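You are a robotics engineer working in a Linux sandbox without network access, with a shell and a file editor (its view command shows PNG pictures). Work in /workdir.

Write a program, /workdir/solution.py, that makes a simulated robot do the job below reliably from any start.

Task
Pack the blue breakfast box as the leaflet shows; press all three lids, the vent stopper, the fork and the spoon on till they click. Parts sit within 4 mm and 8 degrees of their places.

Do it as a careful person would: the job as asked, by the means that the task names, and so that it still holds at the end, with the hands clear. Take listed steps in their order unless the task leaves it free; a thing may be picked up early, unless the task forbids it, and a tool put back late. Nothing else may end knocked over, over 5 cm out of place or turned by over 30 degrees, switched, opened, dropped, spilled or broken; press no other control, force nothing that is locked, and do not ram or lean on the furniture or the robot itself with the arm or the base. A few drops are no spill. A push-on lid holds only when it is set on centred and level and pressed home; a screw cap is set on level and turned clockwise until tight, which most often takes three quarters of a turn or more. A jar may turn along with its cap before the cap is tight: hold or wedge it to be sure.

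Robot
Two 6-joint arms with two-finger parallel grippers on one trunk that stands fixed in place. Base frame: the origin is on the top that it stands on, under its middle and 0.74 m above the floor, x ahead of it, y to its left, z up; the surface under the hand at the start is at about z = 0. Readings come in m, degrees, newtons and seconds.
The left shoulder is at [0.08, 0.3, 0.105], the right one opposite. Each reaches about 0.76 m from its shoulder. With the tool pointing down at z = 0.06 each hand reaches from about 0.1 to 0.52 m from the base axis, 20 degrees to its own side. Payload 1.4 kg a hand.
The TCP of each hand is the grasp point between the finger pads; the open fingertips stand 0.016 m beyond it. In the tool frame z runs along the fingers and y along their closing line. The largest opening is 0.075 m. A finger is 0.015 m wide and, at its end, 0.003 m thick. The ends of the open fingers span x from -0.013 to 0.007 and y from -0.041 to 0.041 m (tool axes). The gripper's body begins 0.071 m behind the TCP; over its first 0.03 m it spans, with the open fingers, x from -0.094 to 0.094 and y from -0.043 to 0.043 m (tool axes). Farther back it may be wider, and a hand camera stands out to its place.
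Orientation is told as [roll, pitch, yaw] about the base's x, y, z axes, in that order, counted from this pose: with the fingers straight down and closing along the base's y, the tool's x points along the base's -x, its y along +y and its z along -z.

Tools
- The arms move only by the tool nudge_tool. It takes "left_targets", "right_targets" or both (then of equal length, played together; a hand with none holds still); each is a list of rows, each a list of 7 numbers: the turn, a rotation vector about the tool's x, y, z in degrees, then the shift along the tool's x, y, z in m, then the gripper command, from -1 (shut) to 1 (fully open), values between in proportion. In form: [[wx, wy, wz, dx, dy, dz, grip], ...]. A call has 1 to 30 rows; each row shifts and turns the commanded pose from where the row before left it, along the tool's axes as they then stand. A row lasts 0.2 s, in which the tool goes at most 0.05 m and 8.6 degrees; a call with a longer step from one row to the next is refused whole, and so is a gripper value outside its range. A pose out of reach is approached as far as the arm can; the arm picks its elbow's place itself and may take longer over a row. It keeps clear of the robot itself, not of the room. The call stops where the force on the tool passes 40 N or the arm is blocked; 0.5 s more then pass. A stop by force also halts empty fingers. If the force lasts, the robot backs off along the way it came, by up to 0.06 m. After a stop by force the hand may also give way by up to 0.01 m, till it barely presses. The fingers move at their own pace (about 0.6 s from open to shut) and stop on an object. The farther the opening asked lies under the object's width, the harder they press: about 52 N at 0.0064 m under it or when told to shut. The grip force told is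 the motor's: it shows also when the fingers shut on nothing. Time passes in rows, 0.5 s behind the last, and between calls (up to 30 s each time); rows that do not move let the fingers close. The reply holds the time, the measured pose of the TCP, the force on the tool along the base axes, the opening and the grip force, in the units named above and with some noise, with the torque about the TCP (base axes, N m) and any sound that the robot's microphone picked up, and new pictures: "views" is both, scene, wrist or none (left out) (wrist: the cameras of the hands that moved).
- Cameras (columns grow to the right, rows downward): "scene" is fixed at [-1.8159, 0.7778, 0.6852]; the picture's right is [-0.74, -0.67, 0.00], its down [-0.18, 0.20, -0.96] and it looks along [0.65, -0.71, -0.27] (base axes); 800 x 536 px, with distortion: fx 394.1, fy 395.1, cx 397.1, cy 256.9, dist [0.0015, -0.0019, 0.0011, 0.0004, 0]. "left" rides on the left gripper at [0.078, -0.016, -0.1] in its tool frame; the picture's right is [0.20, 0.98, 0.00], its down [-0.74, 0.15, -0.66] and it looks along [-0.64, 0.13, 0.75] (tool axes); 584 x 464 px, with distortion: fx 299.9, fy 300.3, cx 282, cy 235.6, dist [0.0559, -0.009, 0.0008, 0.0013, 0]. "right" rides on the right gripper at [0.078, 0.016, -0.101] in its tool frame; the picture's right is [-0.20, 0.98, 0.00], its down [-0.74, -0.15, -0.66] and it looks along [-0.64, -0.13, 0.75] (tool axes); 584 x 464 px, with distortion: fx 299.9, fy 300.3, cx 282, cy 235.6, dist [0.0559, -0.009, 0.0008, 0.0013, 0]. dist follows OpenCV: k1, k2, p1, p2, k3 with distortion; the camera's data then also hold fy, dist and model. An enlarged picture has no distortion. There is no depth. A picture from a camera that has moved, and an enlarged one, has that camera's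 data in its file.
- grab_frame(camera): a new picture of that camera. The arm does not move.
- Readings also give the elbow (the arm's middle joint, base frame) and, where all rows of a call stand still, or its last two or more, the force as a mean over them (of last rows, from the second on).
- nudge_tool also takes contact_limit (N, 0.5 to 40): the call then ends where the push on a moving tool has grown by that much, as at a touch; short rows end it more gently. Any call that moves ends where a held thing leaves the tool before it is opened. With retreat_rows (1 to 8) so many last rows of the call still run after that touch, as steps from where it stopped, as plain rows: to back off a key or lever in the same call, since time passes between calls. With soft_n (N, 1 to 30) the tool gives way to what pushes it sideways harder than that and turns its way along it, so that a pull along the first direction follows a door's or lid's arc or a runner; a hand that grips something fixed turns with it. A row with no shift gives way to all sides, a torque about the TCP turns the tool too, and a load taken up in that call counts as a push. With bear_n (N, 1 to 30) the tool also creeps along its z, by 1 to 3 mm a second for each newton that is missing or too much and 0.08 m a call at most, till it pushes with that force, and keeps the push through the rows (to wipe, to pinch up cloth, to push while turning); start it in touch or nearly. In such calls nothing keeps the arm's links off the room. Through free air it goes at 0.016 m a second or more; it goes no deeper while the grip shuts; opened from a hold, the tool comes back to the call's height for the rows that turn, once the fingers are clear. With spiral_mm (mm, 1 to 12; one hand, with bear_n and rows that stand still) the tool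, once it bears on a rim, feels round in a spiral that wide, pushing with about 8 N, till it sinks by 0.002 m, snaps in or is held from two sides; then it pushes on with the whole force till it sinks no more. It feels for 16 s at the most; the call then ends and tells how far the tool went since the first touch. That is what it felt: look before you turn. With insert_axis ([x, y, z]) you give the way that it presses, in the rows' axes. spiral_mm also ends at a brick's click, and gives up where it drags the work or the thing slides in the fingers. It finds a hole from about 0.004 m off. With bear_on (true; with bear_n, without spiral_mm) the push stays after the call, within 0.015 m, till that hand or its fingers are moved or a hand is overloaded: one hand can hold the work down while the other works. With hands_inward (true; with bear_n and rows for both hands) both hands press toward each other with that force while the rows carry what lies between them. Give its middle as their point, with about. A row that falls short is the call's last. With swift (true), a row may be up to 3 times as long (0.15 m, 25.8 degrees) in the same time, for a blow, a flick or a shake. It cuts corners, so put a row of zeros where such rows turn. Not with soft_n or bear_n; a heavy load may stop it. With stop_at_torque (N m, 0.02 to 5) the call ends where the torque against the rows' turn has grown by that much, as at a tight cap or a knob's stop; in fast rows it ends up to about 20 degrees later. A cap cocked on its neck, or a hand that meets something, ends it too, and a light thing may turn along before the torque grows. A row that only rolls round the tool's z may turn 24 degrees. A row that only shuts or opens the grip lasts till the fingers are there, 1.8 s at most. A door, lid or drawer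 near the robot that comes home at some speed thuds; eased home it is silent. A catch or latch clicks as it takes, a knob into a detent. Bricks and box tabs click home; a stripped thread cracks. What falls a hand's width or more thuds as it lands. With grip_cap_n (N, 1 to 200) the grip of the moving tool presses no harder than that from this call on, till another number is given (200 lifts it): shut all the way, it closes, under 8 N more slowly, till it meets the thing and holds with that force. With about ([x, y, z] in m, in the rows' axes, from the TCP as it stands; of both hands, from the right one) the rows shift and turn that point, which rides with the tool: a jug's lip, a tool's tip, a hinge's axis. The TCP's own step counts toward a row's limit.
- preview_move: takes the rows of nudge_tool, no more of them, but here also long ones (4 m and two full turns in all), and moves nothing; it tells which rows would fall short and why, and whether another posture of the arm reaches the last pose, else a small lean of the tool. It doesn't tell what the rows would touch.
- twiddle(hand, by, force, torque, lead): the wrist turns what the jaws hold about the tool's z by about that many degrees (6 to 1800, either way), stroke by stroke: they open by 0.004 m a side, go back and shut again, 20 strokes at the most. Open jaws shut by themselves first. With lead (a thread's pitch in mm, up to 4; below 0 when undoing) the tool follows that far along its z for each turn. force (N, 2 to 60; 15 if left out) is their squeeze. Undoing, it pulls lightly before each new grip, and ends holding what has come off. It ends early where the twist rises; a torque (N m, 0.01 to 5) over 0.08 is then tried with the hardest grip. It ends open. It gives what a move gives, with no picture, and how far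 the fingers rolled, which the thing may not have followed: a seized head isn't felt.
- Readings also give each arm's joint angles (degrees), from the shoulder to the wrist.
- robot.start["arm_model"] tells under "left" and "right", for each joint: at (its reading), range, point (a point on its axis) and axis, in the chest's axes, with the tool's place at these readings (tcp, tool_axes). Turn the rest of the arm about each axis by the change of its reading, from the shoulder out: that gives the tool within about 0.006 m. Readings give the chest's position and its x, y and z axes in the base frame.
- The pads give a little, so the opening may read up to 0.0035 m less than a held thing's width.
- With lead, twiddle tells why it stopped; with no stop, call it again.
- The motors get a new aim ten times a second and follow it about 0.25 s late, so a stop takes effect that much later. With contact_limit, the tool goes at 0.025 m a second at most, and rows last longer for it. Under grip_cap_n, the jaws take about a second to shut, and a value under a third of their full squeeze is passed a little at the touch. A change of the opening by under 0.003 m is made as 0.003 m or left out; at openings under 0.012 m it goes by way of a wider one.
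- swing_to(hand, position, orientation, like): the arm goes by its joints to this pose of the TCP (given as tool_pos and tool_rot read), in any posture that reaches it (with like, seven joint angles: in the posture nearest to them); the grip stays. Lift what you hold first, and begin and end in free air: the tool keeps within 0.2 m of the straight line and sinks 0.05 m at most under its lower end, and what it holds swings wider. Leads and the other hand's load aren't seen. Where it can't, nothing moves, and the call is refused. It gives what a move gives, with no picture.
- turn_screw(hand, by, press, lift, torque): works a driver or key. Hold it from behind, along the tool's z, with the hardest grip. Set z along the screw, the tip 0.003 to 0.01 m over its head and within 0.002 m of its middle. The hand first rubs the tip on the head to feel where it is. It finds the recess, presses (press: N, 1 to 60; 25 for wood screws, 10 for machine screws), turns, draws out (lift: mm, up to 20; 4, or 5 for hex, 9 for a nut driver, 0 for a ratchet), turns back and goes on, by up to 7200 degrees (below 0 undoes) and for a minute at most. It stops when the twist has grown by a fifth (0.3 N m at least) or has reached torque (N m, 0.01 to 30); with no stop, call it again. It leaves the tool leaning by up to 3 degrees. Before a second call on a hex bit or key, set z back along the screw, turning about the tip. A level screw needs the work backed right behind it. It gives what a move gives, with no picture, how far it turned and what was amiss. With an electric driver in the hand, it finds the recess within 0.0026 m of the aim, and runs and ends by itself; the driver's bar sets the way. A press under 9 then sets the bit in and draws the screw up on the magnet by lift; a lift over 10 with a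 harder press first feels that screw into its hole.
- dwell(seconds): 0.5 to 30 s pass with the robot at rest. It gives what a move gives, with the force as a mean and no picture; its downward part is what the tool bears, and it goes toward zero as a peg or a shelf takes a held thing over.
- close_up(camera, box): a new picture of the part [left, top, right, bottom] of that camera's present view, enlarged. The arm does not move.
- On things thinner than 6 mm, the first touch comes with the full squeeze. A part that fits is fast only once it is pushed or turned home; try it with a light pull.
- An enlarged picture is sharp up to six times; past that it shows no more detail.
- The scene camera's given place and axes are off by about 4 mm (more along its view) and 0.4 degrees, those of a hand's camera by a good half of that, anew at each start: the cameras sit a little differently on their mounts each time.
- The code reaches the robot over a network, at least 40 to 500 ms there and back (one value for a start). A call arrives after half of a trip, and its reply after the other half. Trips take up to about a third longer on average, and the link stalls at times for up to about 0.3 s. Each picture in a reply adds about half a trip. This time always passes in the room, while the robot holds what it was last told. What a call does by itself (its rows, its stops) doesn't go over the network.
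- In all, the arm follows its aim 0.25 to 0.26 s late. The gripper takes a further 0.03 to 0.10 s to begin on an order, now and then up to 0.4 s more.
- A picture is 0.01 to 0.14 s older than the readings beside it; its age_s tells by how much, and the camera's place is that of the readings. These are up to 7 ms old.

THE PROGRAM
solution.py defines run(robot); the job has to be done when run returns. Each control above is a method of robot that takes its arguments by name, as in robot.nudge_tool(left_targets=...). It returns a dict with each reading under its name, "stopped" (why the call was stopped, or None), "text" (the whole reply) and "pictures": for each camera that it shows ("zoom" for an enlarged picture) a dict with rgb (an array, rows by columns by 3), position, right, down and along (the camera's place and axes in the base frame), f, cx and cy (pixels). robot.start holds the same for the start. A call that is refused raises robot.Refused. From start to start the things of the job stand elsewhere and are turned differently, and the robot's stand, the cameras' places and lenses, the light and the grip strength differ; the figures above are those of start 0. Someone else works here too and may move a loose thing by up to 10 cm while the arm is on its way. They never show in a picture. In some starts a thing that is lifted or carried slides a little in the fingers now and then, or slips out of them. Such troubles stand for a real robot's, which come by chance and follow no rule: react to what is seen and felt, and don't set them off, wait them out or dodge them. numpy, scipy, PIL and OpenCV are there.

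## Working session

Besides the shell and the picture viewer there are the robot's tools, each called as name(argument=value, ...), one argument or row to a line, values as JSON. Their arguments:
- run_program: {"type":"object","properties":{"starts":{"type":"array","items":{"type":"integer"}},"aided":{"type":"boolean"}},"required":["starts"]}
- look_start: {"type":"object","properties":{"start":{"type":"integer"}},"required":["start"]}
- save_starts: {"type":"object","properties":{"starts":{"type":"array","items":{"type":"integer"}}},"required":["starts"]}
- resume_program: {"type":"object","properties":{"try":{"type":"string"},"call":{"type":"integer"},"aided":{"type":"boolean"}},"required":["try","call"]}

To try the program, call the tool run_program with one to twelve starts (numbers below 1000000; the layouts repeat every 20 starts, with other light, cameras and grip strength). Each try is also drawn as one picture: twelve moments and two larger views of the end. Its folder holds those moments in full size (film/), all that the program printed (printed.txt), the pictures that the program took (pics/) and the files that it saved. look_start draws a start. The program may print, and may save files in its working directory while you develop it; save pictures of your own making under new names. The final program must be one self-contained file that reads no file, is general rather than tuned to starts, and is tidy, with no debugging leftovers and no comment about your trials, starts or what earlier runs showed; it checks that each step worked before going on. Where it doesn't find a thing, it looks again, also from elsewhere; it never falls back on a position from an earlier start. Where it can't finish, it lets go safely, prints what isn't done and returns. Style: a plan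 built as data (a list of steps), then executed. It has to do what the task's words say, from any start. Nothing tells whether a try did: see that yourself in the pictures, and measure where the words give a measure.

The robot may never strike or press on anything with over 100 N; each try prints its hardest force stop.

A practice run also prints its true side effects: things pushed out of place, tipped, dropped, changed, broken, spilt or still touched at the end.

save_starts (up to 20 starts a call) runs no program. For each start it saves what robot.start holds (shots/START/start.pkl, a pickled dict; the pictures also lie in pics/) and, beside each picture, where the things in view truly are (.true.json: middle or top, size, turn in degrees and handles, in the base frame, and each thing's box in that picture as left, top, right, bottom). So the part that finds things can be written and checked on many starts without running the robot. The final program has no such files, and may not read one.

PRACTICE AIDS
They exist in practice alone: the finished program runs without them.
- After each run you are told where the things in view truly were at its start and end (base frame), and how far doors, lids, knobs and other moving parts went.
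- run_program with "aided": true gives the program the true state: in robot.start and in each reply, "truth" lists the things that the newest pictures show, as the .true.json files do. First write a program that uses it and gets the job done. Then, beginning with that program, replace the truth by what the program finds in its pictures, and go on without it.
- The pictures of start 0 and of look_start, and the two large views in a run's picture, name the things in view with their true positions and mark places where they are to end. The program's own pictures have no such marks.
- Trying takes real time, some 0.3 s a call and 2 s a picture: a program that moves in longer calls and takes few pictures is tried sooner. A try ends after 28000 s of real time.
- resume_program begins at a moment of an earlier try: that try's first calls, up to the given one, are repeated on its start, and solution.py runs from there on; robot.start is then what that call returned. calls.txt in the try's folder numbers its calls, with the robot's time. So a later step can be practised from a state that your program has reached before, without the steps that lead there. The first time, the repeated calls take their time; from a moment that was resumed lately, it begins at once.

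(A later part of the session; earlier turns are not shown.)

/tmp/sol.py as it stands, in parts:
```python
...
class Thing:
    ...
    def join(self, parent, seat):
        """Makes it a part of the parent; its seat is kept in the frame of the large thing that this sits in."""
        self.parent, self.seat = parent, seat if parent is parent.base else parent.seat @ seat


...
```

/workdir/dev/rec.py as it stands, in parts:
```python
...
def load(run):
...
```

```bash
cd /workdir; cat src/g_world.py; cat dev/wrap.py dev/exp1.py dev/final.py dev/stub.py
```

```text
# ------------------------------------------------------------- finding things

CELL = 3 * MM
CORNER, CELLS = np.array([-0.09, -0.75]), (270, 500)
FLOORS = np.array([0, 10]) * MM
CLUTTER = 50 * MM


@dataclass(eq=False)
class Thing:
    name: str
    kind: Kind
    colour: str
    pose: np.ndarray = None
    parent: 'Thing' = None
    seat: np.ndarray = None
    lost: bool = False
    doubtful: bool = True

    @property
    def root(self):
        return self.parent.root if self.parent else self

    @property
    def base(self):
        """The large thing that this is, or that it sits in."""
        return self if self.kind.shape.radius > 0.1 else self.parent.base

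    @property
    def middle(self):
        return apply(self.pose, self.kind.shape.middle)[0]

    def join(self, parent, seat):
        """Makes it a part of the parent; its seat is kept in the frame of the large thing that this sits in."""
        self.parent, self.seat = parent, seat if parent is parent.base else parent.seat @ seat


def plan_map(views, colour, z, screens=()):
    """How well the views agree that the colour is at height z, for each cell of the table."""
    total, weights = np.zeros((2, *CELLS[::-1]), np.float32)
    rows, columns = np.ogrid[:CELLS[1], :CELLS[0]]
    for view in views:
        to_rays = inverse(view.camera)[:3] @ [[CELL, 0, CORNER[0]], [0, CELL, CORNER[1]], [0, 0, z], [0, 0, 1]]
        to_pixels = np.array([[view.f, 0, view.centre[0]], [0, view.f, view.centre[1]], [0, 0, 1]]) @ to_rays
        free = np.ones(view.size[::-1], np.float32)
        for shape, T in view.hand() + list(screens):
            for solid in shape.solids:
                cv2.fillConvexPoly(free, cv2.convexHull(view.pixels(apply(T, solid)).astype(np.int32)), 0)
        like, free = (cv2.warpPerspective(image, to_pixels, CELLS, flags=cv2.INTER_LINEAR | cv2.WARP_INVERSE_MAP)
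                      for image in (cv2.blur(view.mask(colour), (3, 3)), cv2.erode(free, np.ones((7, 7)))))
        depth = to_rays[2, 0] * columns + to_rays[2, 1] * rows + to_rays[2, 2]
        away = np.hypot(columns * CELL + CORNER[0] - view.eye[0], rows * CELL + CORNER[1] - view.eye[1])
        weight = free * (depth > 0.02) / (1 + (away / 0.3) ** 4)
        total += like * weight
        weights += weight
    return total / (weights + 0.05)


def footprint(shape, T, corner=CORNER, size=CELLS):
    """The cells that a shape covers."""
    image = np.zeros(size[::-1], np.float32)
    for solid in [shape.corners] if shape is BOX else shape.solids:
        outline = np.round((apply(T, solid)[:, :2] - corner) / CELL * 16).astype(np.int32)
        cv2.fillConvexPoly(image, cv2.convexHull(outline), 1, shift=4)
    return image


def cells(points):
    """The rows and columns of the cells under the points."""
    index = ((points[..., :2] - CORNER) / CELL).astype(int).clip(0, np.array(CELLS) - 1)
    return index[..., 1], index[..., 0]


def headroom(relief, points):
    """For each set of points, its least height over the relief."""
    return (points[..., 2] - relief[cells(points)]).min(-1)


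def seeds(votes, shape, rest, period, count):
    """The poses at which the shape's footprint fits the votes best."""
    size = int(shape.radius / CELL) + 7
    yaws = np.linspace(-period / 2, period / 2, int(period * shape.radius / (8 * MM)) + 1, endpoint=False)
    best, best_yaw = np.zeros((2, *votes.shape), np.float32)
    for yaw in yaws:
        inside = footprint(shape, spin(2, yaw) @ rest, -size * CELL, (2 * size + 1,) * 2)
        around = cv2.dilate(inside, np.ones((9, 9))) - cv2.dilate(inside, np.ones((3, 3)))
        score = cv2.filter2D(votes, -1, inside / inside.sum() - 0.7 * around / around.sum(), borderType=cv2.BORDER_CONSTANT)
        best_yaw[score > best] = yaw
        best = np.maximum(best, score)
    found, top = [], best.max()
    while len(found) < count and best.max() > max(0.15, top / 2):
        row, column = np.unravel_index(best.argmax(), best.shape)
        found.append(shift(*CORNER + CELL * np.array([column, row])) @ spin(2, best_yaw[row, column]) @ rest)
        cv2.circle(best, (int(column), int(row)), max(size // 2, 8), 0, -1)
    return found


def nearest(views, point, count=5):
    """The views that show the point from closest by."""
    shown = [v for v in views if v.shows(point[None], [(PALM, v.tool)])[0] and norm(v.eye - point) < 0.55]
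    return sorted(shown, key=lambda v: norm(v.eye - point) / v.f)[:count]


def contrast(views, marks, T, screens):
    """How much the pairs of marks differ in lightness."""
    total = 0
    for view, pairs in product(views, marks):
        points = apply(T, pairs)
        shown = view.shows(points.reshape(-1, 3), view.hand() + screens, -0.5 * MM).reshape(-1, 2).all(1)
        light = np.log(view.sample(view.rgb, points).sum(2, dtype=float) + 30)
        total += abs(shown @ (light[:, 0] - light[:, 1])) * view.f / norm(view.eye - points[0, 0])
    return total


def merit(guess, demand=0.7):
    """A match counts for less where little of the shape was seen."""
    return guess.match * guess.seen / (guess.seen + demand * guess.shape.radius)


class World:
    """The things on the table and where they are thought to be."""

    def __init__(self, things):
        self.things = {name: Thing(name, KINDS[kind], colour) for name, kind, colour in things}
        self.fixtures = []
        self.table, self.bare, self.clutter = np.zeros((3, *CELLS[::-1]), np.float32)

    def __getitem__(self, name):
        return self.things[name]

    def shapes(self, *without):
        return self.fixtures + [(t.kind.shape, t.pose) for t in self.things.values() if t.pose is not None and t not in without]

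    def family(self, thing):
        """The thing and all that is packed together with it."""
        return [other for other in self.things.values() if other.root is thing.root]

    def move(self, thing, T):
        """Gives a thing a new pose and carries its family along."""
        for other in self.family(thing):
            if other is not thing:
                other.pose = T @ inverse(thing.pose) @ other.pose
        thing.pose = T

    def over_box(self, point, margin=15 * MM):
        box = self['box'].pose
        return box is not None and (np.abs(apply(inverse(box), point)[0]) < BOX.high + [margin, margin, 0.1]).all()

    def tint(self, thing, T):
        """The colour to look for at the pose T; the box's light takes the yellow out of toast."""
        return 'warm' if thing.colour == 'toast' and self.over_box(T[:3, 3]) else thing.colour

    def screens(self, *without):
        return [(shape, T) for shape, T in self.shapes(*without) if shape not in (BOARD, FOOT, HOLDER, RAIL)]

    def boards(self):
        return sum((footprint(*item) for item in self.shapes() if item[0] is BOARD), np.zeros_like(self.table)) > 0

    def survey(self, views):
        """Maps the table and looks for all things that have not been found."""
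        self.bare = cv2.morphologyEx((plan_map(views, 'wood', 0) > 0.7).astype(np.uint8), cv2.MORPH_OPEN, np.ones((9, 9)))
        self.table = cv2.fillConvexPoly(np.zeros_like(self.table), cv2.convexHull(cv2.findNonZero(self.bare)), 1)
        self.table = cv2.erode(self.table, np.ones((11, 11)))
        for large, small in ((1, 0.25), (0.25, 0.1), (0.1, 0.04), (0.04, 0)):
            self.search([t for t in self.things.values() if t.pose is None and large > t.kind.shape.radius > small], views)
        for thing in self.things.values():
            thing.lost = thing.pose is None and thing.kind.shape not in (BOARD, LEAFLET)
            self.fixtures += [(shape, thing.pose @ T) for shape, T in thing.kind.stands if not thing.lost]
        unknown = self.table * (1 - self.bare) * (sum(footprint(*item) for item in self.shapes()) == 0)
        self.clutter = cv2.dilate(cv2.morphologyEx(unknown, cv2.MORPH_OPEN, np.ones((15, 15))), np.ones((9, 9)))

    def search(self, things, views, refuted=()):
        """Looks all over the views, except at the refuted points, for the things; gives those that were found."""
        lost = [other for thing in things for other in self.family(thing)]
        tried = {key: [g for g in self.candidates(thing, views, lost)
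                       if merit(g, 4) > 0.2 and all(norm(g.middle - point) > 15 * MM for point in refuted)]
                 for key, thing in {(t.kind, t.colour): t for t in things}.items()}
        found = []
        for colour in sorted({t.colour for t in things}):
            rivals = [t for t in things if t.colour == colour]
            choices = [{t: g for t, g in zip(rivals, guesses) if g} for guesses in product(*(tried[t.kind, colour] + [None] for t in rivals))]
            choices = [c for c in choices if not any(a.covers(b.middle) or b.covers(a.middle) for a, b in combinations(c.values(), 2))]
            for thing, guess in max(choices, key=lambda c: sum(merit(g, 4) for g in c.values())).items():
                self.move(thing, self.way_round(thing, guess.pose, views))
                found.append(thing)
        for thing in found:
            guess = self.measure(thing, views, thing.pose, 3 * MM, self.family(thing))
            guess = guess if thing.parent else self.settle(thing, views, guess)
            self.move(thing, guess.pose)
            thing.doubtful = bool(thing.kind.grips[UPRIGHT]) and (guess.match < thing.kind.sure or lean_of(thing.pose) > 30 * DEG)
            note('search', thing.name, thing.pose[:3, 3] * 1000, lean_of(thing.pose) / DEG, guess)
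        return found

    def way_round(self, thing, T, views):
        """T or T half a turn round, whichever the thing's marks speak for."""
        ways = [T, T @ spin(2, HALF)] if thing.kind.marks else [T]
        if len(self.family(thing)) > 1:
            return max(ways, key=lambda T: T[:3, 0] @ thing.pose[:3, 0])
        near = nearest(views, apply(T, thing.kind.shape.middle)[0], 8)
        return max(ways, key=lambda T: contrast(near, thing.kind.marks, T, []))

    def candidates(self, thing, views, lost):
        kind = thing.kind
        floor = thing.pose[2, 3] if thing.parent else kind.floor * MM
        prints = [(shape, T) for shape, T in self.shapes(*lost) if shape is LEAFLET]
        votes = plan_map(views, 'ridge' if kind.reach < 5 else thing.colour, floor + kind.level * MM, prints) * self.table
        if kind.stands and not thing.lost:
            votes *= self.boards()
        for other in self.things.values():
            if other not in lost and other.pose is not None and other.kind.shape is not BOARD:
                if other.colour == thing.colour or other.kind.shape is LEAFLET:
                    votes *= 1 - cv2.dilate(footprint(other.kind.shape, other.pose), np.ones((5, 5)))
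        return [self.measure(thing, views, shift(z=floor) @ T, kind.reach * MM, lost)
                for T in seeds(votes, kind.shape, np.eye(4), HALF if kind.marks else kind.period, 6)]

    def measure(self, thing, views, T, reach, without):
        """Fits a thing to the views, beginning at the pose T."""
        kind = thing.kind
        guess = Guess(kind.shape, self.tint(thing, T), T, doubt(kind.lean, 10, 20, 1 + min(kind.lean * 2, 5)))
        return self.fitted(guess, views, reach, without)

    def fitted(self, guess, views, reach, without):
        """Fits a guess to the nearest views, of which those that were not calibrated may give a little."""
        near = [copy(view) for view in (views if guess.shape.radius > 0.2 else nearest(views, guess.middle))]
        fit(near, [guess], self.screens(*without), reach, [view for view in near if not view.calibrated])
        return guess

    def orient(self, thing, views):
        """Fits a thing to close views in each way that it may lie; gives the best fit."""
        kind = thing.kind
        starts = [thing.pose] + [shift(*thing.middle) @ spin(2, yaw) @ pose(rest[:3, :3]) @ shift(*-kind.shape.middle)
                                 for rest in kind.rests for yaw in np.arange(0, kind.period_at(rest) or 0.1, 45 * DEG)]
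        guesses = [self.measure(thing, views, T, kind.reach * MM, [thing]) for T in starts[:1 if kind.period else None]]
        guesses = [max(same, key=merit) for rest in range(len(kind.rests))
                   if (same := [g for g in guesses if kind.rest_of(g.pose) == rest])]
        guesses = [self.settle(thing, views, self.measure(thing, views, g.pose, 3 * MM, [thing])) for g in guesses]
        note('orient', thing.name, *[w for g in guesses for w in (lean_of(g.pose) / DEG, g)])
        return max(guesses, key=lambda g: g.seen * (g.match - 0.4) * (1.1 if kind.rest_of(g.pose) == 0 else 1))

    def settle(self, thing, views, guess):
        """The guess laid flat on the nearest floor, if that fits the views about as well."""
        kind, shape = thing.kind, thing.kind.shape
        rest = kind.rests[kind.rest_of(guess.pose)]
        axis = 0 if abs(rest[2, 2]) > 0.5 else 2
        T = spin(2, yaw_of(guess.pose[:, axis:]) - yaw_of(rest[:, axis:])) @ rest
        offset = guess.middle - apply(T, shape.middle)[0]
        boxed = shape.radius < 0.1 and self.over_box(guess.middle, 0)
        floors = self['box'].pose[2:3, 3] + 4 * MM if boxed else np.r_[FLOORS, [kind.floor * MM] * bool(kind.stands)]
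        likely = FLOORS[int(self.boards()[cells(guess.middle)])]
        offset[2] = floors[np.argmin(np.abs(floors - offset[2]) - 5 * MM * (floors == likely))]
        flat = self.fitted(Guess(shape, guess.colour, shift(*offset) @ T, doubt(0.05, 5, 5, 0.3)), views, 5 * MM, [thing])
        return flat if flat.match > guess.match - 0.04 and shape.radius < 0.2 else guess

    def relief(self, thing):
        """The height of what stands on each cell of the table, but for the thing."""
        known = [footprint(shape, T) * apply(T, shape.corners)[:, 2].max() for shape, T in self.shapes(thing)]
        return np.max(known + [self.clutter * CLUTTER], axis=0)

    def spots(self, thing, rest):
        """Poses in which a thing could be laid on a free, flat piece of the table or a board."""
        shape, size = thing.kind.shape, int(thing.kind.shape.radius / CELL) + 8
        boards = self.boards()
        free = sum(footprint(*item) for item in self.shapes(thing) if item[0] is not BOARD) == 0
        found = []
        for T in spin(2, np.arange(0, thing.kind.period_at(rest) or 0.1, 30 * DEG)) @ rest:
            room = cv2.dilate(footprint(shape, T, -size * CELL, (2 * size + 1,) * 2), np.ones((9, 9))).astype(np.uint8)
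            for floor, flat in zip(FLOORS, (~boards & (self.bare > 0), boards)):
                fits = cv2.erode((flat & free).astype(np.uint8), room)[::8, ::8]
                found += [shift(*CORNER + 8 * CELL * cell, floor) @ T for cell in np.argwhere(fits.T)]
        return np.array(found).reshape(-1, 4, 4)
"""Runs the built program with a log."""
import os; os.environ['OMP_NUM_THREADS']=os.environ['OPENBLAS_NUM_THREADS']='1'
import sys,time,traceback,pickle,numpy as np,cv2
cv2.setNumThreads(1)
import build,rec
np.set_printoptions(precision=1,suppress=True,linewidth=200)
NAMES={'box':'breakfast box','first sandwich':'sandwich','second sandwich':'sandwich','red pot':'red dip pot','green pot':'green dip pot','stopper':'vent stopper'}
def consts(S):
    out={n:v for n,v in vars(S).items() if isinstance(v,S.Shape)}; out.update({'K'+n:k for n,k in S.KINDS.items()}); return out
def dump(S,packer,robot,name):
    ids={id(v):n for n,v in consts(S).items()}; ids[id(robot)]='robot'
    class P(pickle.Pickler):
        def persistent_id(s,o):
            if isinstance(o,S.View): return 'none'
            if isinstance(o,dict) and 'pictures' in o: return 'reply'
            return ids.get(id(o))
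    P(open(name,'wb')).dump(packer)
def undump(S,robot,name):
    c=consts(S); c.update(robot=robot,none=None,reply=robot.start)
    class U(pickle.Unpickler):
        def persistent_load(s,n): return c[n]
    return U(open(name,'rb')).load()
def hook(S,robot,f,states=True):
    U=np.r_[[S.DEG]*3,[S.MM]*3]
    def fmt(w):
        if isinstance(w,S.Guess): return 'm%.2f s%.0f'%(w.match,w.seen*1000)
        if isinstance(w,np.ndarray) and w.shape==(6,): return '['+' '.join('%.1f'%x for x in w/U)+']'
        if isinstance(w,float): return '%.3g'%w
        if isinstance(w,tuple) and w and w[0]=='truth': return versus(*w[1:])
        return str(w)
    def true(thing,T):
        c=[t for t in robot.truth or [] if t['name'].endswith(NAMES.get(thing.name,thing.name))]
        return min(c,key=lambda t:S.norm(np.array(t['centre'])-T[:3,3])) if c else None
    def versus(thing,T,box):
        M=T@S.shift(*thing.kind.shape.middle); e=S.inverse(box.pose)@M; per=thing.kind.period
        out='est(%.1f %.1f %.1f %.1f)'%(*e[:3,3]*1000,S.wrap(S.yaw_of(e),per/1.999)/S.DEG if per else 0)
        a,b=true(thing,M),true(box,box.pose)
        if a and b:
            y=b['yaw']*S.DEG; y+=np.pi*(abs(S.wrap(y-S.yaw_of(box.pose)))>2)
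            p=S.apply(S.inverse(S.shift(*b['centre'])@S.shift(z=-0.028)@S.spin(2,y)),np.array(a['centre']))[0]*1000
            out+=' true(%.1f %.1f %.1f %.0f t%.0f)'%(*p,S.wrap(a['yaw']-b['yaw'],90) if per else 0,a['tilt'])
        return out
    def note(*w): print('#%d/%d'%(robot.n,robot.npic),*map(fmt,w),file=f,flush=True)
    S.note=note; send=S.Arm.send
    def logged(arm,rows,**o):
        r=send(arm,rows,**o); R=arm.reply; extra={k:v for k,v in R.items() if k not in('text','pictures','stopped','t','truth','stops so far') and not k.startswith(('left_','right_','chest','stopped in')) and 'joints allow' not in k and 'head pan' not in k}
        print('   .%d %s n%d'%(robot.n,arm.hand[0],len(rows)),' '.join('%s=%s'%(k[:4],v) for k,v in o.items() if k not in('touching','insert_axis')),np.array(arm.reading('tool_pos'))*1000,'F',np.array(arm.reading('ft_force')).round(),'w%.1f g%.0f'%(arm.reading('width')*1000,arm.reading('gripper_force')),(r or '').replace('stopped in ','').replace('the force on the tool ','')[:70],str(extra or '')[:300],file=f,flush=True)
        return r
    S.Arm.send=logged
    do=S.Packer.do
    def saved(packer,step):
        note('STEP',step.part)
        if states: dump(S,(packer,S.PLAN.index(step)),robot,'state_%d.pkl'%robot.n)
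        return do(packer,step)
    S.Packer.do=saved
def run(robot):
    S=build.load(); open('source.py','w').write(build.source()); robot=rec.Rec(robot); f=open('log.txt','w'); hook(S,robot,f)
    try:
        if robot.start['t']>1:
            def off(l):
                r=next(c[2] for c in rec.load('/workdir/runs/'+l[0])[1][:int(l[1])][::-1] if c[0]=='nudge_tool'); return sum(np.abs(np.subtract(r[k],robot.start[k])).sum() for k in ('left_tool_pos','right_tool_pos'))+abs(r['t']-robot.start['t'])*1e-3
            l=min((l.split() for l in open('/workdir/dev/resume.txt') if l.strip()),key=off); print(l,file=f)
            packer,i=undump(S,robot,'/workdir/runs/%s/state_%s.pkl'%(l[0],l[1]))
            if not hasattr(packer.world,'clutter'):
                W=packer.world; unknown=W.table*(1-W.bare)*(sum(S.footprint(*item) for item in W.shapes())==0); W.clutter=cv2.dilate(cv2.morphologyEx(unknown.astype(np.float32),cv2.MORPH_OPEN,np.ones((15,15))),np.ones((9,9)))
            S.PLAN[:]=S.PLAN[i:i+int(l[2])]; packer.survey=lambda:None
            S.Packer.__new__=staticmethod(lambda *a:packer); S.Packer.__init__=lambda *a:None; S.Packer.survey=lambda s:None; del packer.survey
        S.run(robot)
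    except Exception: traceback.print_exc(file=f); f.flush(); print(traceback.format_exc()[-300:])
def trial(robot,protos,n,hand='left'):
    def grip(w,**k): return robot.nudge_tool(**{hand+'_targets':[[0,0,0,0,0,0,w/37.5-1]]},**k)
    f=lambda r:'%.1f/%.1f%s'%(r[hand+'_width']*1000,r[hand+'_gripper_force'],'!'*bool(r.get('stopped')))
    for steps in protos:
        out=[]; bad=0
        for i in range(n):
            grip(47+i%4*2.7); b=robot.dwell(seconds=1)
            for w,cap in steps: r=grip(w,grip_cap_n=cap)
            d=robot.dwell(seconds=1); w,g=d[hand+'_width']*1000,d[hand+'_gripper_force']
            out.append(f(d) if abs(d[hand+'_width']-r[hand+'_width'])<4e-4 else f(r)+'>'+f(d))
            bad=bad+1 if w+g/0.75<39.6 else 0
            if bad>2: break
        print(steps,len(out),*out)
        if bad>2: break
    grip(47)
"""Writes the standalone program (no notes)."""
import re,sys,ast,build
s=build.source()
s=s.replace("def note(*words):\n    pass\n\n\n","")
s=''.join(l for l in s.splitlines(True) if not re.match(r'\s*note\(',l) and '# dev' not in l)
assert 'note' not in s
ast.parse(s)
open(sys.argv[1] if len(sys.argv)>1 else '/workdir/solution.py','w').write(s)
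print(len(s.splitlines()),'lines')
import sys; sys.path.insert(0,'/workdir/dev')
from wrap import run
```

```bash
cd /workdir; for s in 60 68 69 77 62 71; do echo == $s; grep -n -B7 -A2 -m2 "left the tool" runs/041_start$s/log.txt | cut -c1-210; tail -n 22 runs/041_start$s/log.txt | head -12 | cut -c1-170 | grep -v "^ *File\|^    [a-z~^]" | tail -n 0; done
```

```text
== 60
== 68
== 69
== 77
== 62
== 71
```

```bash
cd /workdir; for s in 60 68 69; do echo == $s; ./py cl.py 041_start$s -9 | cut -c1-330; done; cat dev/cl.py
```

```text
== 60
294 n r 5 t581.7 [162.6  22.5  60.3] [0. 0. 2.] w57.8 g0.1  
296 n r 2 t583.0 [160.6  22.7  54.7] [0. 1. 2.] w57.8 g0.0  
297 n r 3 t584.3 [160.1  22.   40.5] [-0. -1.  1.] w57.8 g0.0  
298 n r 1 t586.1 [160.5  22.3  40.2] [1. 1. 0.] w42.2 g2.5  
299 n r 1 t587.0 [160.5  22.3  40.2] [-0. -0. -0.] w42.2 g2.4  
300 n r 6 t588.8 [161.1  22.7  98.9] [-1. -0. -3.] w42.2 g2.3  
301 n r 20 t593.7 [329.8  -1.9 108.6] [-5. -6. -3.] w42.2 g1.9  
302 n l 24 t596.1 [172.1 528.8 217.4] [1. 2. 2.] w74.9 g0.1 row 1 (right hand): the held thing left the tool; t 
303 d l 0 t599.3 [172.1 528.8 217.4] [-0.  1.  1.] w74.9 g0.1  
== 68
280 n l 6 t574.9 [484.  195.6  71.1] [ 5. -2.  1.] w54.0 g0.0  
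282 n l 1 t576.8 [485.3 193.   67.6] [-1.  1. -1.] w54.0 g0.1  
283 n l 3 t578.7 [484.6 193.4  54.5] [ 1. -1.  0.] w54.0 g0.1  
284 n l 1 t580.6 [484.2 192.8  53.7] [ 4. -0.  1.] w42.5 g2.2  
285 n l 1 t581.5 [484.2 192.8  53.7] [ 2. -1.  1.] w42.4 g2.7  
286 n l 6 t583.5 [485.2 193.2 115.4] [-7.  2. -3.] w42.4 g1.9  
287 n l 19 t588.1 [323.4 -44.5 114.6] [-2.  4. -3.] w42.5 g2.5  
288 n r 30 t594.9 [ 260.1 -436.3  208.7] [-0.  1. -1.] w75.0 g0.0 row 17 (left hand): the held thing left the tool; t 
289 d r 0 t598.2 [ 260.1 -436.3  208.7] [ 0. -0. -1.] w75.0 g0.0  
== 69
319 n l 6 t622.3 [138.1 147.4  62.4] [-0.  1.  1.] w54.1 g0.1  
321 n l 2 t623.9 [139.1 146.8  57.6] [-0. -0. -0.] w57.1 g0.1  
322 n l 3 t625.5 [138.4 147.4  43.8] [-1. -1.  1.] w57.1 g0.1  
323 n l 1 t627.1 [138.7 147.4  43.7] [-0. -1.  0.] w42.5 g1.6  
324 n l 1 t627.8 [138.7 147.4  43.7] [-0. -0. -0.] w42.5 g1.8  
325 n l 6 t629.6 [140.3 148.7 102.8] [-0.  2. -3.] w42.5 g1.6  
326 n l 28 t635.8 [355.4 -43.3 114.6] [-5.  5. -4.] w42.5 g1.9  
327 n r 15 t640.5 [ 256.5 -389.5  232.3] [-0.  0. -0.] w75.1 g0.0 row 6 (left hand): the held thing left the tool; th 
328 d r 0 t643.5 [ 256.5 -389.5  232.3] [1. 0. 1.] w75.1 g0.1  
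"""cl.py run from to: raw calls"""
import sys,rec,numpy as np
np.set_printoptions(precision=1,suppress=True)
st,calls=rec.load('/workdir/runs/'+sys.argv[1]); a=int(sys.argv[2]); b=int(sys.argv[3]) if len(sys.argv)>3 else len(calls)
if a<0: a+=len(calls)
for i,(n,k,r) in enumerate(calls,1):
    if a<=i<=b and n in('nudge_tool','dwell') and isinstance(r,dict):
        h='left' if 'left_targets' in k else 'right' if 'right_targets' in k else h
        print(i,n[0],h[0],len(k.get(h+'_targets',[])),'t%.1f'%r['t'],np.array(r[h+'_tool_pos'])*1000,np.round(r[h+'_ft_force']),'w%.1f g%.1f'%(r[h+'_width']*1000,r[h+'_gripper_force']),(r['stopped'] or '')[11:62],r.get('heard') or '')
```

```bash
cd /workdir; ./py - <<'EOF'
import rec,numpy as np,glob,os
for s in (60,68,69,77,62,71):
    st,calls=rec.load('/workdir/runs/041_start%d'%s)
    for i,(n,k,r) in enumerate(calls,1):
        if isinstance(r,dict) and 'left the tool' in str(r.get('stopped')):
            print(s,i,r['stopped'][:200])
            for j in range(i-3,min(i+2,len(calls))+1):
                n,k,r=calls[j-1]
                if isinstance(r,dict) and 'left_width' in r: print('   ',j,n,'t%.1f'%r['t'],[(round(r[h+'_width']*1000,1),r[h+'_gripper_force']) for h in('left','right')],r.get('heard'))
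EOF
```

```text
60 302 stopped in row 1 (right hand): the held thing left the tool; the commanded pose is now the measured one
    299 nudge_tool t587.0 [(74.9, 0.1), (42.2, 2.4)] None
    300 nudge_tool t588.8 [(74.9, 0.1), (42.2, 2.3)] None
    301 nudge_tool t593.7 [(74.9, 0.1), (42.2, 1.9)] None
    302 nudge_tool t596.1 [(74.9, 0.1), (18.7, 0.1)] None
    303 dwell t599.3 [(74.9, 0.1), (0.0, 40.6)] None
68 288 stopped in row 17 (left hand): the held thing left the tool; the commanded pose is now the measured one
    285 nudge_tool t581.5 [(42.4, 2.7), (75.0, 0.0)] None
    286 nudge_tool t583.5 [(42.4, 1.9), (75.0, 0.0)] None
    287 nudge_tool t588.1 [(42.5, 2.5), (75.0, 0.0)] None
    288 nudge_tool t594.9 [(17.2, 0.0), (75.0, 0.0)] None
    289 dwell t598.2 [(0.0, 6.3), (75.0, 0.0)] None
69 327 stopped in row 6 (left hand): the held thing left the tool; the commanded pose is now the measured one
    324 nudge_tool t627.8 [(42.5, 1.8), (75.1, 0.1)] None
    325 nudge_tool t629.6 [(42.5, 1.6), (75.1, 0.0)] None
    326 nudge_tool t635.8 [(42.5, 1.9), (75.1, 0.1)] None
    327 nudge_tool t640.5 [(14.3, 0.1), (75.1, 0.0)] None
    328 dwell t643.5 [(0.0, 2.3), (75.1, 0.1)] None
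77 306 stopped in row 6 (right hand): the held thing left the tool; the commanded pose is now the measured one
    303 nudge_tool t569.8 [(74.8, 0.1), (56.0, 0.1)] None
    304 nudge_tool t571.3 [(74.8, 0.1), (41.2, 1.5)] None
    305 nudge_tool t572.1 [(74.8, 0.2), (41.2, 2.0)] None
    306 nudge_tool t574.0 [(74.8, 0.0), (37.2, 0.0)] None
    307 dwell t577.0 [(74.8, 0.1), (0.0, 23.0)] None
    308 nudge_tool t578.3 [(74.8, 0.0), (0.0, 22.8)] None
77 342 stopped in row 1 (right hand): the held thing left the tool; the commanded pose is now the measured one
    339 nudge_tool t656.2 [(74.8, 0.0), (41.4, 1.8)] None
    340 nudge_tool t663.7 [(74.8, 0.0), (41.6, 2.5)] None
    341 nudge_tool t667.0 [(74.8, 0.1), (41.0, 13.2)] None
    342 nudge_tool t669.1 [(74.8, 0.0), (10.4, 0.0)] None
    343 dwell t672.2 [(74.8, 0.1), (0.0, 0.1)] None
62 260 stopped in row 1 (left hand): the held thing left the tool; the commanded pose is now the measured one
    257 nudge_tool t581.6 [(40.5, 1.6), (75.1, 0.1)] None
    258 nudge_tool t582.7 [(40.5, 1.3), (75.1, 0.0)] None
    259 nudge_tool t584.7 [(40.3, 0.2), (75.1, 0.0)] None
    260 nudge_tool t586.3 [(21.1, 0.0), (75.1, 0.1)] None
    261 dwell t589.6 [(0.4, 0.1), (75.1, 0.1)] None
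    262 nudge_tool t591.7 [(0.4, 0.0), (75.1, 0.1)] None
71 283 stopped in row 6 (left hand): the held thing left the tool; the commanded pose is now the measured one
    280 nudge_tool t600.9 [(55.8, 0.2), (74.9, 0.0)] None
    281 nudge_tool t602.8 [(40.6, 1.6), (74.9, 0.1)] None
    282 nudge_tool t603.8 [(40.6, 1.8), (74.9, 0.2)] None
    283 nudge_tool t606.2 [(22.6, 0.0), (74.9, 0.1)] None
    284 dwell t609.4 [(0.0, 15.5), (74.9, 0.1)] None
    285 nudge_tool t611.5 [(0.0, 16.0), (74.9, 0.1)] None
```

```bash
cd /workdir; ./py - <<'EOF'
import rec,numpy as np,glob,os
# all sandwich grips in the last batches
for d in sorted(glob.glob('/workdir/runs/04[01]_*')):
    st,calls=rec.load(d); out=[]
    for i,(n,k,r) in enumerate(calls):
        if n=='nudge_tool' and k.get('grip_cap_n')==2 and calls[i+1][1].get('grip_cap_n')!=2:
            h='left' if 'left_targets' in k else 'right'; seq=[]
            for n2,k2,r2 in calls[i:i+40]:
                if n2=='nudge_tool' and isinstance(r2,dict):
                    if k2.get(h+'_targets') and k2[h+'_targets'][-1][-1]>-0.9: break
                    seq.append((r2[h+'_width']*1000,r2[h+'_gripper_force']))
            seq=np.array(seq); ok=seq[:,0]>30
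            out.append('%s w%.1f g%.1f n%d%s'%(h[0],seq[0,0],seq[ok,1].mean() if ok.any() else 0,ok.sum(),'' if ok.all() else ' LOST'))
    print(os.path.basename(d),' | '.join(out))
EOF
```

```text
040_start41 l w39.8 g3.1 n12 | l w40.3 g1.8 n10
040_start43 l w40.6 g2.1 n9 | l w42.4 g2.1 n2 LOST | l w38.7 g3.3 n9
040_start46 l w39.6 g2.4 n10 | l w40.8 g2.1 n3 | l w43.6 g2.2 n1 LOST | l w42.8 g2.8 n1 LOST | l w43.6 g3.1 n6 | l w38.4 g3.5 n9
040_start54 l w39.2 g2.0 n7 | l w40.5 g1.2 n11 | l w40.1 g2.1 n10
040_start55 l w36.5 g4.2 n9 | l w37.4 g3.2 n9
040_start58 l w40.6 g1.3 n10 | r w39.5 g2.0 n3 | l w37.2 g3.5 n10 | r w37.8 g2.9 n3 | r w39.3 g1.9 n3
041_start60 l w40.4 g1.7 n5 | l w38.0 g3.3 n10 | r w42.2 g2.2 n3 LOST
041_start62 l w40.5 g0.8 n2 LOST | l w36.5 g4.1 n10 | r w37.8 g2.9 n10
041_start64 l w39.6 g2.5 n2 LOST | r w39.6 g2.5 n6 | l w38.7 g2.9 n10 | l w39.4 g3.6 n2 LOST
041_start65 l w40.4 g1.7 n11 | l w38.5 g2.9 n10
041_start67 l w40.6 g1.9 n9 | l w38.5 g3.2 n10
041_start68 l w40.4 g1.8 n11 | l w42.4 g2.4 n3 LOST
041_start69 l w40.5 g1.7 n10 | l w42.5 g1.8 n3 LOST
041_start70 l w40.2 g1.3 n9 | l w37.6 g3.0 n10
041_start71 l w40.6 g1.8 n1 LOST | l w38.6 g3.2 n10 | r w39.8 g2.6 n3 | l w41.3 g1.2 n10
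041_start72 l w40.5 g1.2 n11 | l w38.1 g2.7 n9
041_start73 l w40.5 g2.0 n9 | l w38.7 g2.7 n10
041_start77 l w36.8 g4.8 n11 | r w41.2 g1.0 n2 LOST | r w41.6 g4.9 n4 LOST
```

```bash
cd /workdir; for s in 68 69 60; do grep -A26 "STEP second sandwich" runs/041_start$s/log.txt | cut -c1-150 | grep -v "^ *File\|^    [a-z~^]" | head -22; ls runs/041_start$s/pics | tail -n 3; done; cat dev/sh.py
```

```text
#276/83 STEP second sandwich
#276/83 carry second sandwich ('left', 2.7, '', 10, 10)
   .277 r n27  [ 170.  -533.9  218.8] F [ 1. -2.  1.] w75.0 g0  
   .278 l n16  [486.7 197.9 113.7] F [-8.  2. -3.] w75.0 g0  
#279/84 sight second sandwich [-0.0 -0.0 0.4 1.8 0.3 0.4] m0.96 s259
   .280 l n6  [484.  195.6  71.1] F [ 5. -2.  1.] w54.0 g0  
#281/85 sight second sandwich [-0.0 -0.0 -0.2 -0.2 -2.2 0.5] m0.87 s248
   .282 l n1 cont=15 [485.3 193.   67.6] F [-1.  1. -1.] w54.0 g0  
   .283 l n3 cont=15 [484.6 193.4  54.5] F [ 1. -1.  0.] w54.0 g0  
#283/85 down 0.694 [-0.0 -0.1 -0.2 0.1 0.1 -0.7]
   .284 l n1 grip=2 [484.2 192.8  53.7] F [ 4. -0.  1.] w42.5 g2  
   .285 l n1 grip=2 [484.2 192.8  53.7] F [ 2. -1.  1.] w42.4 g3  
   .286 l n6  [485.2 193.2 115.4] F [-7.  2. -3.] w42.4 g2  
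   .287 l n19  [323.4 -44.5 114.6] F [-2.  4. -3.] w42.5 g2  
Traceback (most recent call last):
319_zoom.png
321_zoom.json
321_zoom.png
#313/92 STEP second sandwich
   .315 r n26  [ 166.5 -530.9  219.8] F [ 2. -4.  3.] w75.1 g0  
#316/92 allows left [135.4 159.3  37.1] None
#316/92 carry second sandwich ('left', 2.8, '', 10, 10)
   .317 l n26  [143.  148.5 104.9] F [ 2. -1.  1.] w75.1 g0  
#318/93 sight second sandwich [-0.0 0.0 0.1 -0.9 -1.8 0.8] m0.91 s260
   .319 l n6  [138.1 147.4  62.4] F [-0.  1.  1.] w54.1 g0  
#320/94 sight second sandwich [-0.0 -0.0 0.1 1.0 0.3 0.3] m0.88 s250
   .321 l n2 cont=15 [139.1 146.8  57.6] F [-0. -0. -0.] w57.1 g0  
   .322 l n3 cont=15 [138.4 147.4  43.8] F [-1. -1.  1.] w57.1 g0  
#322/94 down 0.11 [-0.1 0.0 0.1 -0.2 -0.3 -0.1]
   .323 l n1 grip=2 [138.7 147.4  43.7] F [-0. -1.  0.] w42.5 g2  
   .324 l n1 grip=2 [138.7 147.4  43.7] F [-0. -0. -0.] w42.5 g2  
   .325 l n6  [140.3 148.7 102.8] F [-0.  2. -3.] w42.5 g2  
   .326 l n28  [355.4 -43.3 114.6] F [-5.  5. -4.] w42.5 g2  
Traceback (most recent call last):
359_zoom.png
362_zoom.json
362_zoom.png
#288/90 STEP second sandwich
   .290 l n28  [167.7 532.6 218.2] F [-1. -1. -1.] w74.9 g0  
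#291/90 allows right [169.6   6.6  37.1] None
#291/90 carry second sandwich ('right', 1.6, '', 0, 0)
   .292 r n27  [164.   19.   99.7] F [0. 1. 2.] w75.0 g0  
#293/91 sight second sandwich [0.0 -0.0 -0.2 0.4 1.6 0.5] m0.92 s265
   .294 r n5  [162.6  22.5  60.3] F [0. 0. 2.] w57.8 g0  
#295/92 sight second sandwich [0.1 -0.0 0.3 -1.6 0.5 0.4] m0.83 s259
   .296 r n2 cont=15 [160.6  22.7  54.7] F [0. 1. 2.] w57.8 g0  
   .297 r n3 cont=15 [160.1  22.   40.5] F [-0. -1.  1.] w57.8 g0  
#297/92 down -0.395 [-0.0 -0.3 -0.3 0.4 -0.0 0.4]
   .298 r n1 grip=2 [160.5  22.3  40.2] F [1. 1. 0.] w42.2 g2  
   .299 r n1 grip=2 [160.5  22.3  40.2] F [-0. -0. -0.] w42.2 g2  
   .300 r n6  [161.1  22.7  98.9] F [-1. -0. -3.] w42.2 g2  
   .301 r n20  [329.8  -1.9 108.6] F [-5. -6. -3.] w42.2 g2  
Traceback (most recent call last):
333_zoom.png
335_zoom.json
335_zoom.png
"""sh.py run n1 n2 ... : shows the program's pictures (numbers as in the log, from 1)"""
import sys,glob,cv2,numpy as np
run=sys.argv[1]; fs=sorted(glob.glob(f'/workdir/runs/{run}/pics/*zoom.png'),key=lambda f:int(f.split('/')[-1].split('_')[0]))
import rec,pickle
fs=fs[int('zoom' in pickle.load(open(f'/workdir/runs/{run}/calls.pkl','rb'))['pictures']):]
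ims=[]
for a in sys.argv[2:]:
    im=cv2.imread(fs[int(a)-1]); im=cv2.resize(im,(584,464),interpolation=cv2.INTER_AREA); cv2.putText(im,a,(8,24),0,0.8,(0,255,255),2); ims.append(im)
c=3 if len(ims)>4 else 2
while len(ims)%c: ims.append(ims[0]*0)
out=np.vstack([np.hstack(ims[i:i+c]) for i in range(0,len(ims),c)])
if out.shape[1]>1500: out=cv2.resize(out,None,fx=1500/out.shape[1],fy=1500/out.shape[1],interpolation=cv2.INTER_AREA)
cv2.imwrite('/workdir/v/a.png',out)
```

```bash
cd /workdir; ./py sh.py 041_start68 84 85; cp v/a.png v/b.png; ./py sh.py 041_start69 93 94; cp v/a.png v/c.png; ./py sh.py 041_start60 91 92; ./py - <<'EOF'
import cv2,numpy as np
im=np.vstack([cv2.imread('/workdir/v/%s.png'%n) for n in 'bca']); cv2.imwrite('/workdir/v/a.png',im)
EOF
```

```text
(no output)
```

View /workdir/v/a.png

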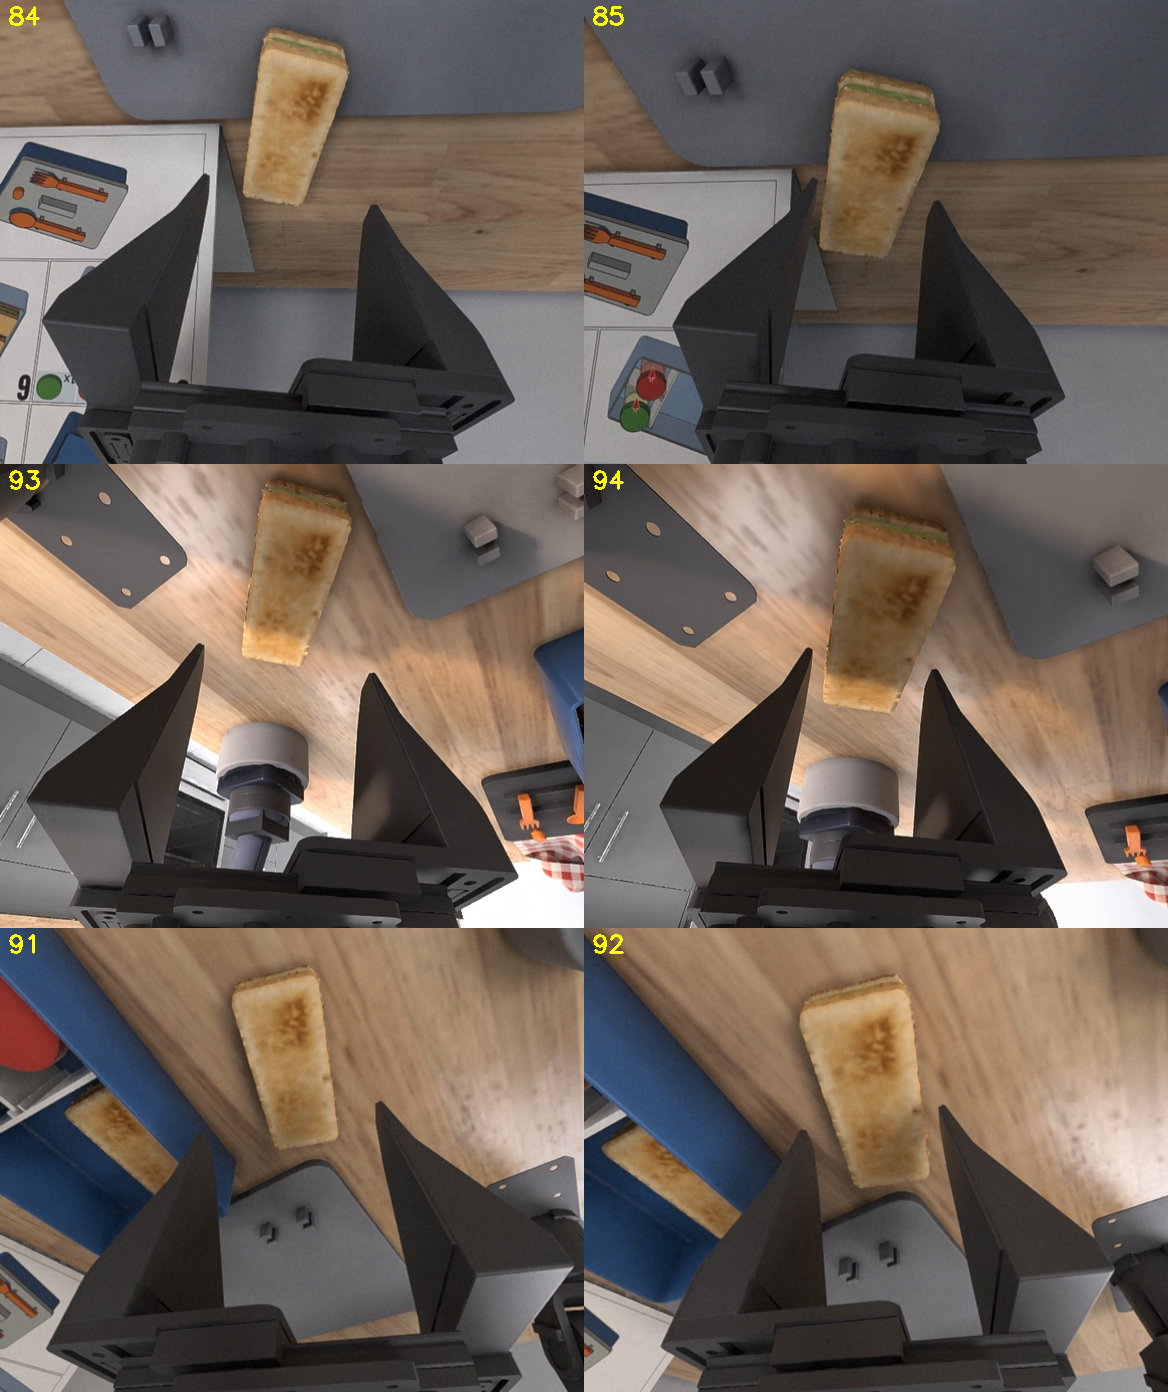

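```bash
cd /workdir; cat > dev/exp2.py <<'EOF'
def trial(robot,caps,n,hand='left',stop=0):
    def grip(w,**k): return robot.nudge_tool(**{hand+'_targets':[[0,0,0,0,0,0,w/37.5-1]]},**k)
    f=lambda r:'%.1f/%.1f%s'%(r[hand+'_width']*1000,r[hand+'_gripper_force'],'!'*bool(r.get('stopped')))
    for i in range(n):
        grip(47+i%4*2.7); robot.dwell(seconds=1); out=[]
        for cap in caps:
            r=grip(0,grip_cap_n=cap); out.append(f(r))
            if r[hand+'_width']*1000<stop: break
        out.append('> '+f(robot.dwell(seconds=5)))
        print(*out)
    grip(47)
EOF
cat > solution.py <<'EOF'
import sys; sys.path.insert(0,'/workdir/dev')
from exp2 import trial
def run(robot):
    trial(robot,(2,2,2.5,3,3.5,4,4.5),12)
EOF
```

```text
(no output)
```

resume_program(
  try="041_start68",
  call=283,
)

```text
start 68: the program ran to its end; ended at 774 s after 121 calls; force stops 0; side effects: none; picture: runs/042_start68/film.png
truly, at the start (base frame, m): blue breakfast box middle [0.301, -0.072, 0.028], turned -95.0 degrees; long divider middle [0.404, 0.128, 0.033], turned -90.0 degrees; short divider middle [0.259, 0.13, 0.033], turned 0.0 degrees; green dip pot middle [0.385, 0.397, 0.024], turned 157.0 degrees; red dip pot middle [0.234, 0.295, 0.028], turned -90.0 degrees; toasted sandwich middle [0.22, 0.391, 0.025], turned 165.0 degrees; toasted sandwich middle [0.493, 0.198, 0.026], turned 165.0 degrees; green pot lid middle [0.314, 0.21, 0.015], turned -90.0 degrees; red pot lid middle [0.189, 0.091, 0.011], turned 85.0 degrees; box lid middle [0.384, -0.321, 0.026], turned -91.0 degrees; orange fork middle [0.214, -0.303, 0.023], turned -91.0 degrees; orange spoon middle [0.274, -0.304, 0.023], turned -91.0 degrees; grey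 packing board middle [0.344, 0.235, 0.013], turned -90.0 degrees; black packing board middle [0.324, -0.351, 0.009], turned -91.0 degrees; leaflet middle [0.596, -0.06, 0.133], turned -90.0 degrees; napkin middle [0.326, -0.62, 0.024], its own corners [[0.333, -0.635, 0.001], [0.389, -0.701, 0.005], [0.402, -0.629, 0.031], [0.207, -0.533, 0.003]], 23% lying open
truly, at the end (base frame, m): blue breakfast box middle [0.3, -0.072, 0.028], turned -95.0 degrees; long divider middle [0.298, -0.094, 0.027], turned -95.0 degrees; short divider middle [0.295, -0.13, 0.027], turned -95.0 degrees; green dip pot middle [0.327, -0.132, 0.022], turned 49.0 degrees; toasted sandwich middle [0.277, -0.034, 0.02], turned -95.0 degrees; toasted sandwich middle [0.494, 0.197, 0.026], turned 165.0 degrees; green pot lid middle [0.327, -0.132, 0.037], turned 174.0 degrees; red pot lid middle [0.265, -0.127, 0.037], turned -72.0 degrees; box lid middle [0.384, -0.321, 0.026], turned -91.0 degrees; orange vent stopper middle [0.186, -0.411, 0.019], turned -101.0 degrees; orange fork middle [0.214, -0.303, 0.023], turned -91.0 degrees; orange spoon middle [0.274, -0.304, 0.023], turned -91.0 degrees; grey packing board middle [0.344, 0.235, 0.013], turned -90.0 degrees; napkin middle [0.326, -0.62, 0.024], its own corners [[0.333, -0.635, 0.001], [0.389, -0.701, 0.005], [0.402, -0.629, 0.031], [0.207, -0.533, 0.003]], 23% lying open; leaflet middle [0.596, -0.06, 0.133], turned -90.0 degrees; black packing board middle [0.324, -0.351, 0.009], turned -91.0 degrees
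42.3/1.8 38.1/3.4 38.1/3.5 38.1/3.1 38.1/3.3 38.1/3.2 38.1/3.4 > 38.1/3.7
43.5/2.1 43.5/2.3 43.5/1.8 43.5/1.6 37.0/5.5 36.9/4.9 36.9/4.8 > 36.9/5.2
43.3/1.8 43.3/1.9 43.3/1.8 43.3/2.2 38.8/3.2 38.8/3.1 38.8/3.3 > 38.8/2.8
43.1/1.4 43.1/1.7 43.1/1.8 42.5/1.9 42.5/1.4 42.5/1.9 42.5/2.1 > 42.5/1.7
41.8/1.8 41.8/2.4 41.8/1.8 41.8/1.8 37.0/5.1 37.0/4.8 37.0/5.6 > 37.0/5.4
43.4/2.2 43.4/2.2 43.4/2.0 43.4/2.3 38.4/2.9 38.4/3.5 38.4/3.3 > 38.4/3.2
42.8/2.2 42.8/2.2 42.8/1.8 42.8/1.5 38.9/3.3 38.9/2.6 38.9/2.4 > 38.9/2.6
42.2/1.8 42.2/1.8 42.2/2.1 42.2/2.1 41.7/2.3 41.6/2.4 41.7/1.8 > 41.7/2.3
41.2/2.0 41.2/1.7 41.2/1.9 41.2/1.4 37.9/4.3 37.9/3.9 37.9/3.8 > 37.9/4.1
41.3/2.4 41.3/1.5 41.3/2.1 41.3/2.1 36.7/5.7 36.7/5.1 36.7/4.7 > 36.7/5.3
43.0/1.6 43.0/2.6 43.0/2.0 43.0/2.1 37.1/4.1 37.1/4.9 37.1/4.8 > 37.1/4.5
40.7/1.4 40.7/1.9 40.6/2.0 37.0/4.3 37.1/4.5 37.1/4.8 37.1/5.0 > 37.1/4.2
```

```bash
cd /workdir; cat > dev/exp2.py <<'EOF'
def trial(robot,caps,n,hand='left',stop=0):
    def grip(w,**k): return robot.nudge_tool(**{hand+'_targets':[[0,0,0,0,0,0,w/37.5-1]]},**k)
    res=[]
    for i in range(n):
        grip(47+i%4*2.7); out=[]
        for cap in caps:
            r=grip(0,grip_cap_n=cap); out.append(r[hand+'_width']*1000)
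            if out[-1]<stop: break
        d=robot.dwell(seconds=1)
        steps=[w for j,w in enumerate(out) if j==0 or abs(w-out[j-1])>0.3]
        res.append('>'.join('%.1f'%w for w in steps)+'@%g/%.1f'%(cap,d[hand+'_gripper_force']))
    print(*res)
    grip(47)
EOF
cat > solution.py <<'EOF'
import sys; sys.path.insert(0,'/workdir/dev')
from exp2 import trial
def run(robot):
    h='left' if robot.start['left_width']<0.07 else 'right'
    trial(robot,(2,2,2.5,3,3.5,4,4.5,5,5.5,6),40,h,39.3)
EOF
grep -n -B3 -m1 "grip=2 " runs/041_start62/log.txt runs/041_start77/log.txt | cut -c1-140
```

```text
runs/041_start62/log.txt-358-   .255 l n2 cont=15 [331.1 289.7  61.7] F [-0. -1.  2.] w56.0 g0  
runs/041_start62/log.txt-359-   .256 l n3 cont=15 [330.5 289.9  48.3] F [-0. -1.  2.] w56.0 g0  
runs/041_start62/log.txt-360-#256/80 down 0.114 [0.2 -0.0 0.3 0.4 0.4 -0.1]
runs/041_start62/log.txt:361:   .257 l n1 grip=2 [331.1 290.   47.9] F [0. 0. 2.] w40.5 g2  
--
runs/041_start77/log.txt-380-   .269 l n2 cont=15 [294.8 417.1  68.2] F [-3. -3. -1.] w56.0 g0  
runs/041_start77/log.txt-381-   .270 l n5 cont=15 [296.1 417.6  47.6] F [-0. -0.  2.] w56.0 g0  
runs/041_start77/log.txt-382-#270/77 down -0.22 [-0.3 -0.1 -0.1 -0.1 -0.9 0.2]
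runs/041_start77/log.txt:383:   .271 l n1 grip=2 [296.  417.3  47.1] F [ 0. -0.  1.] w41.2 g1  
```

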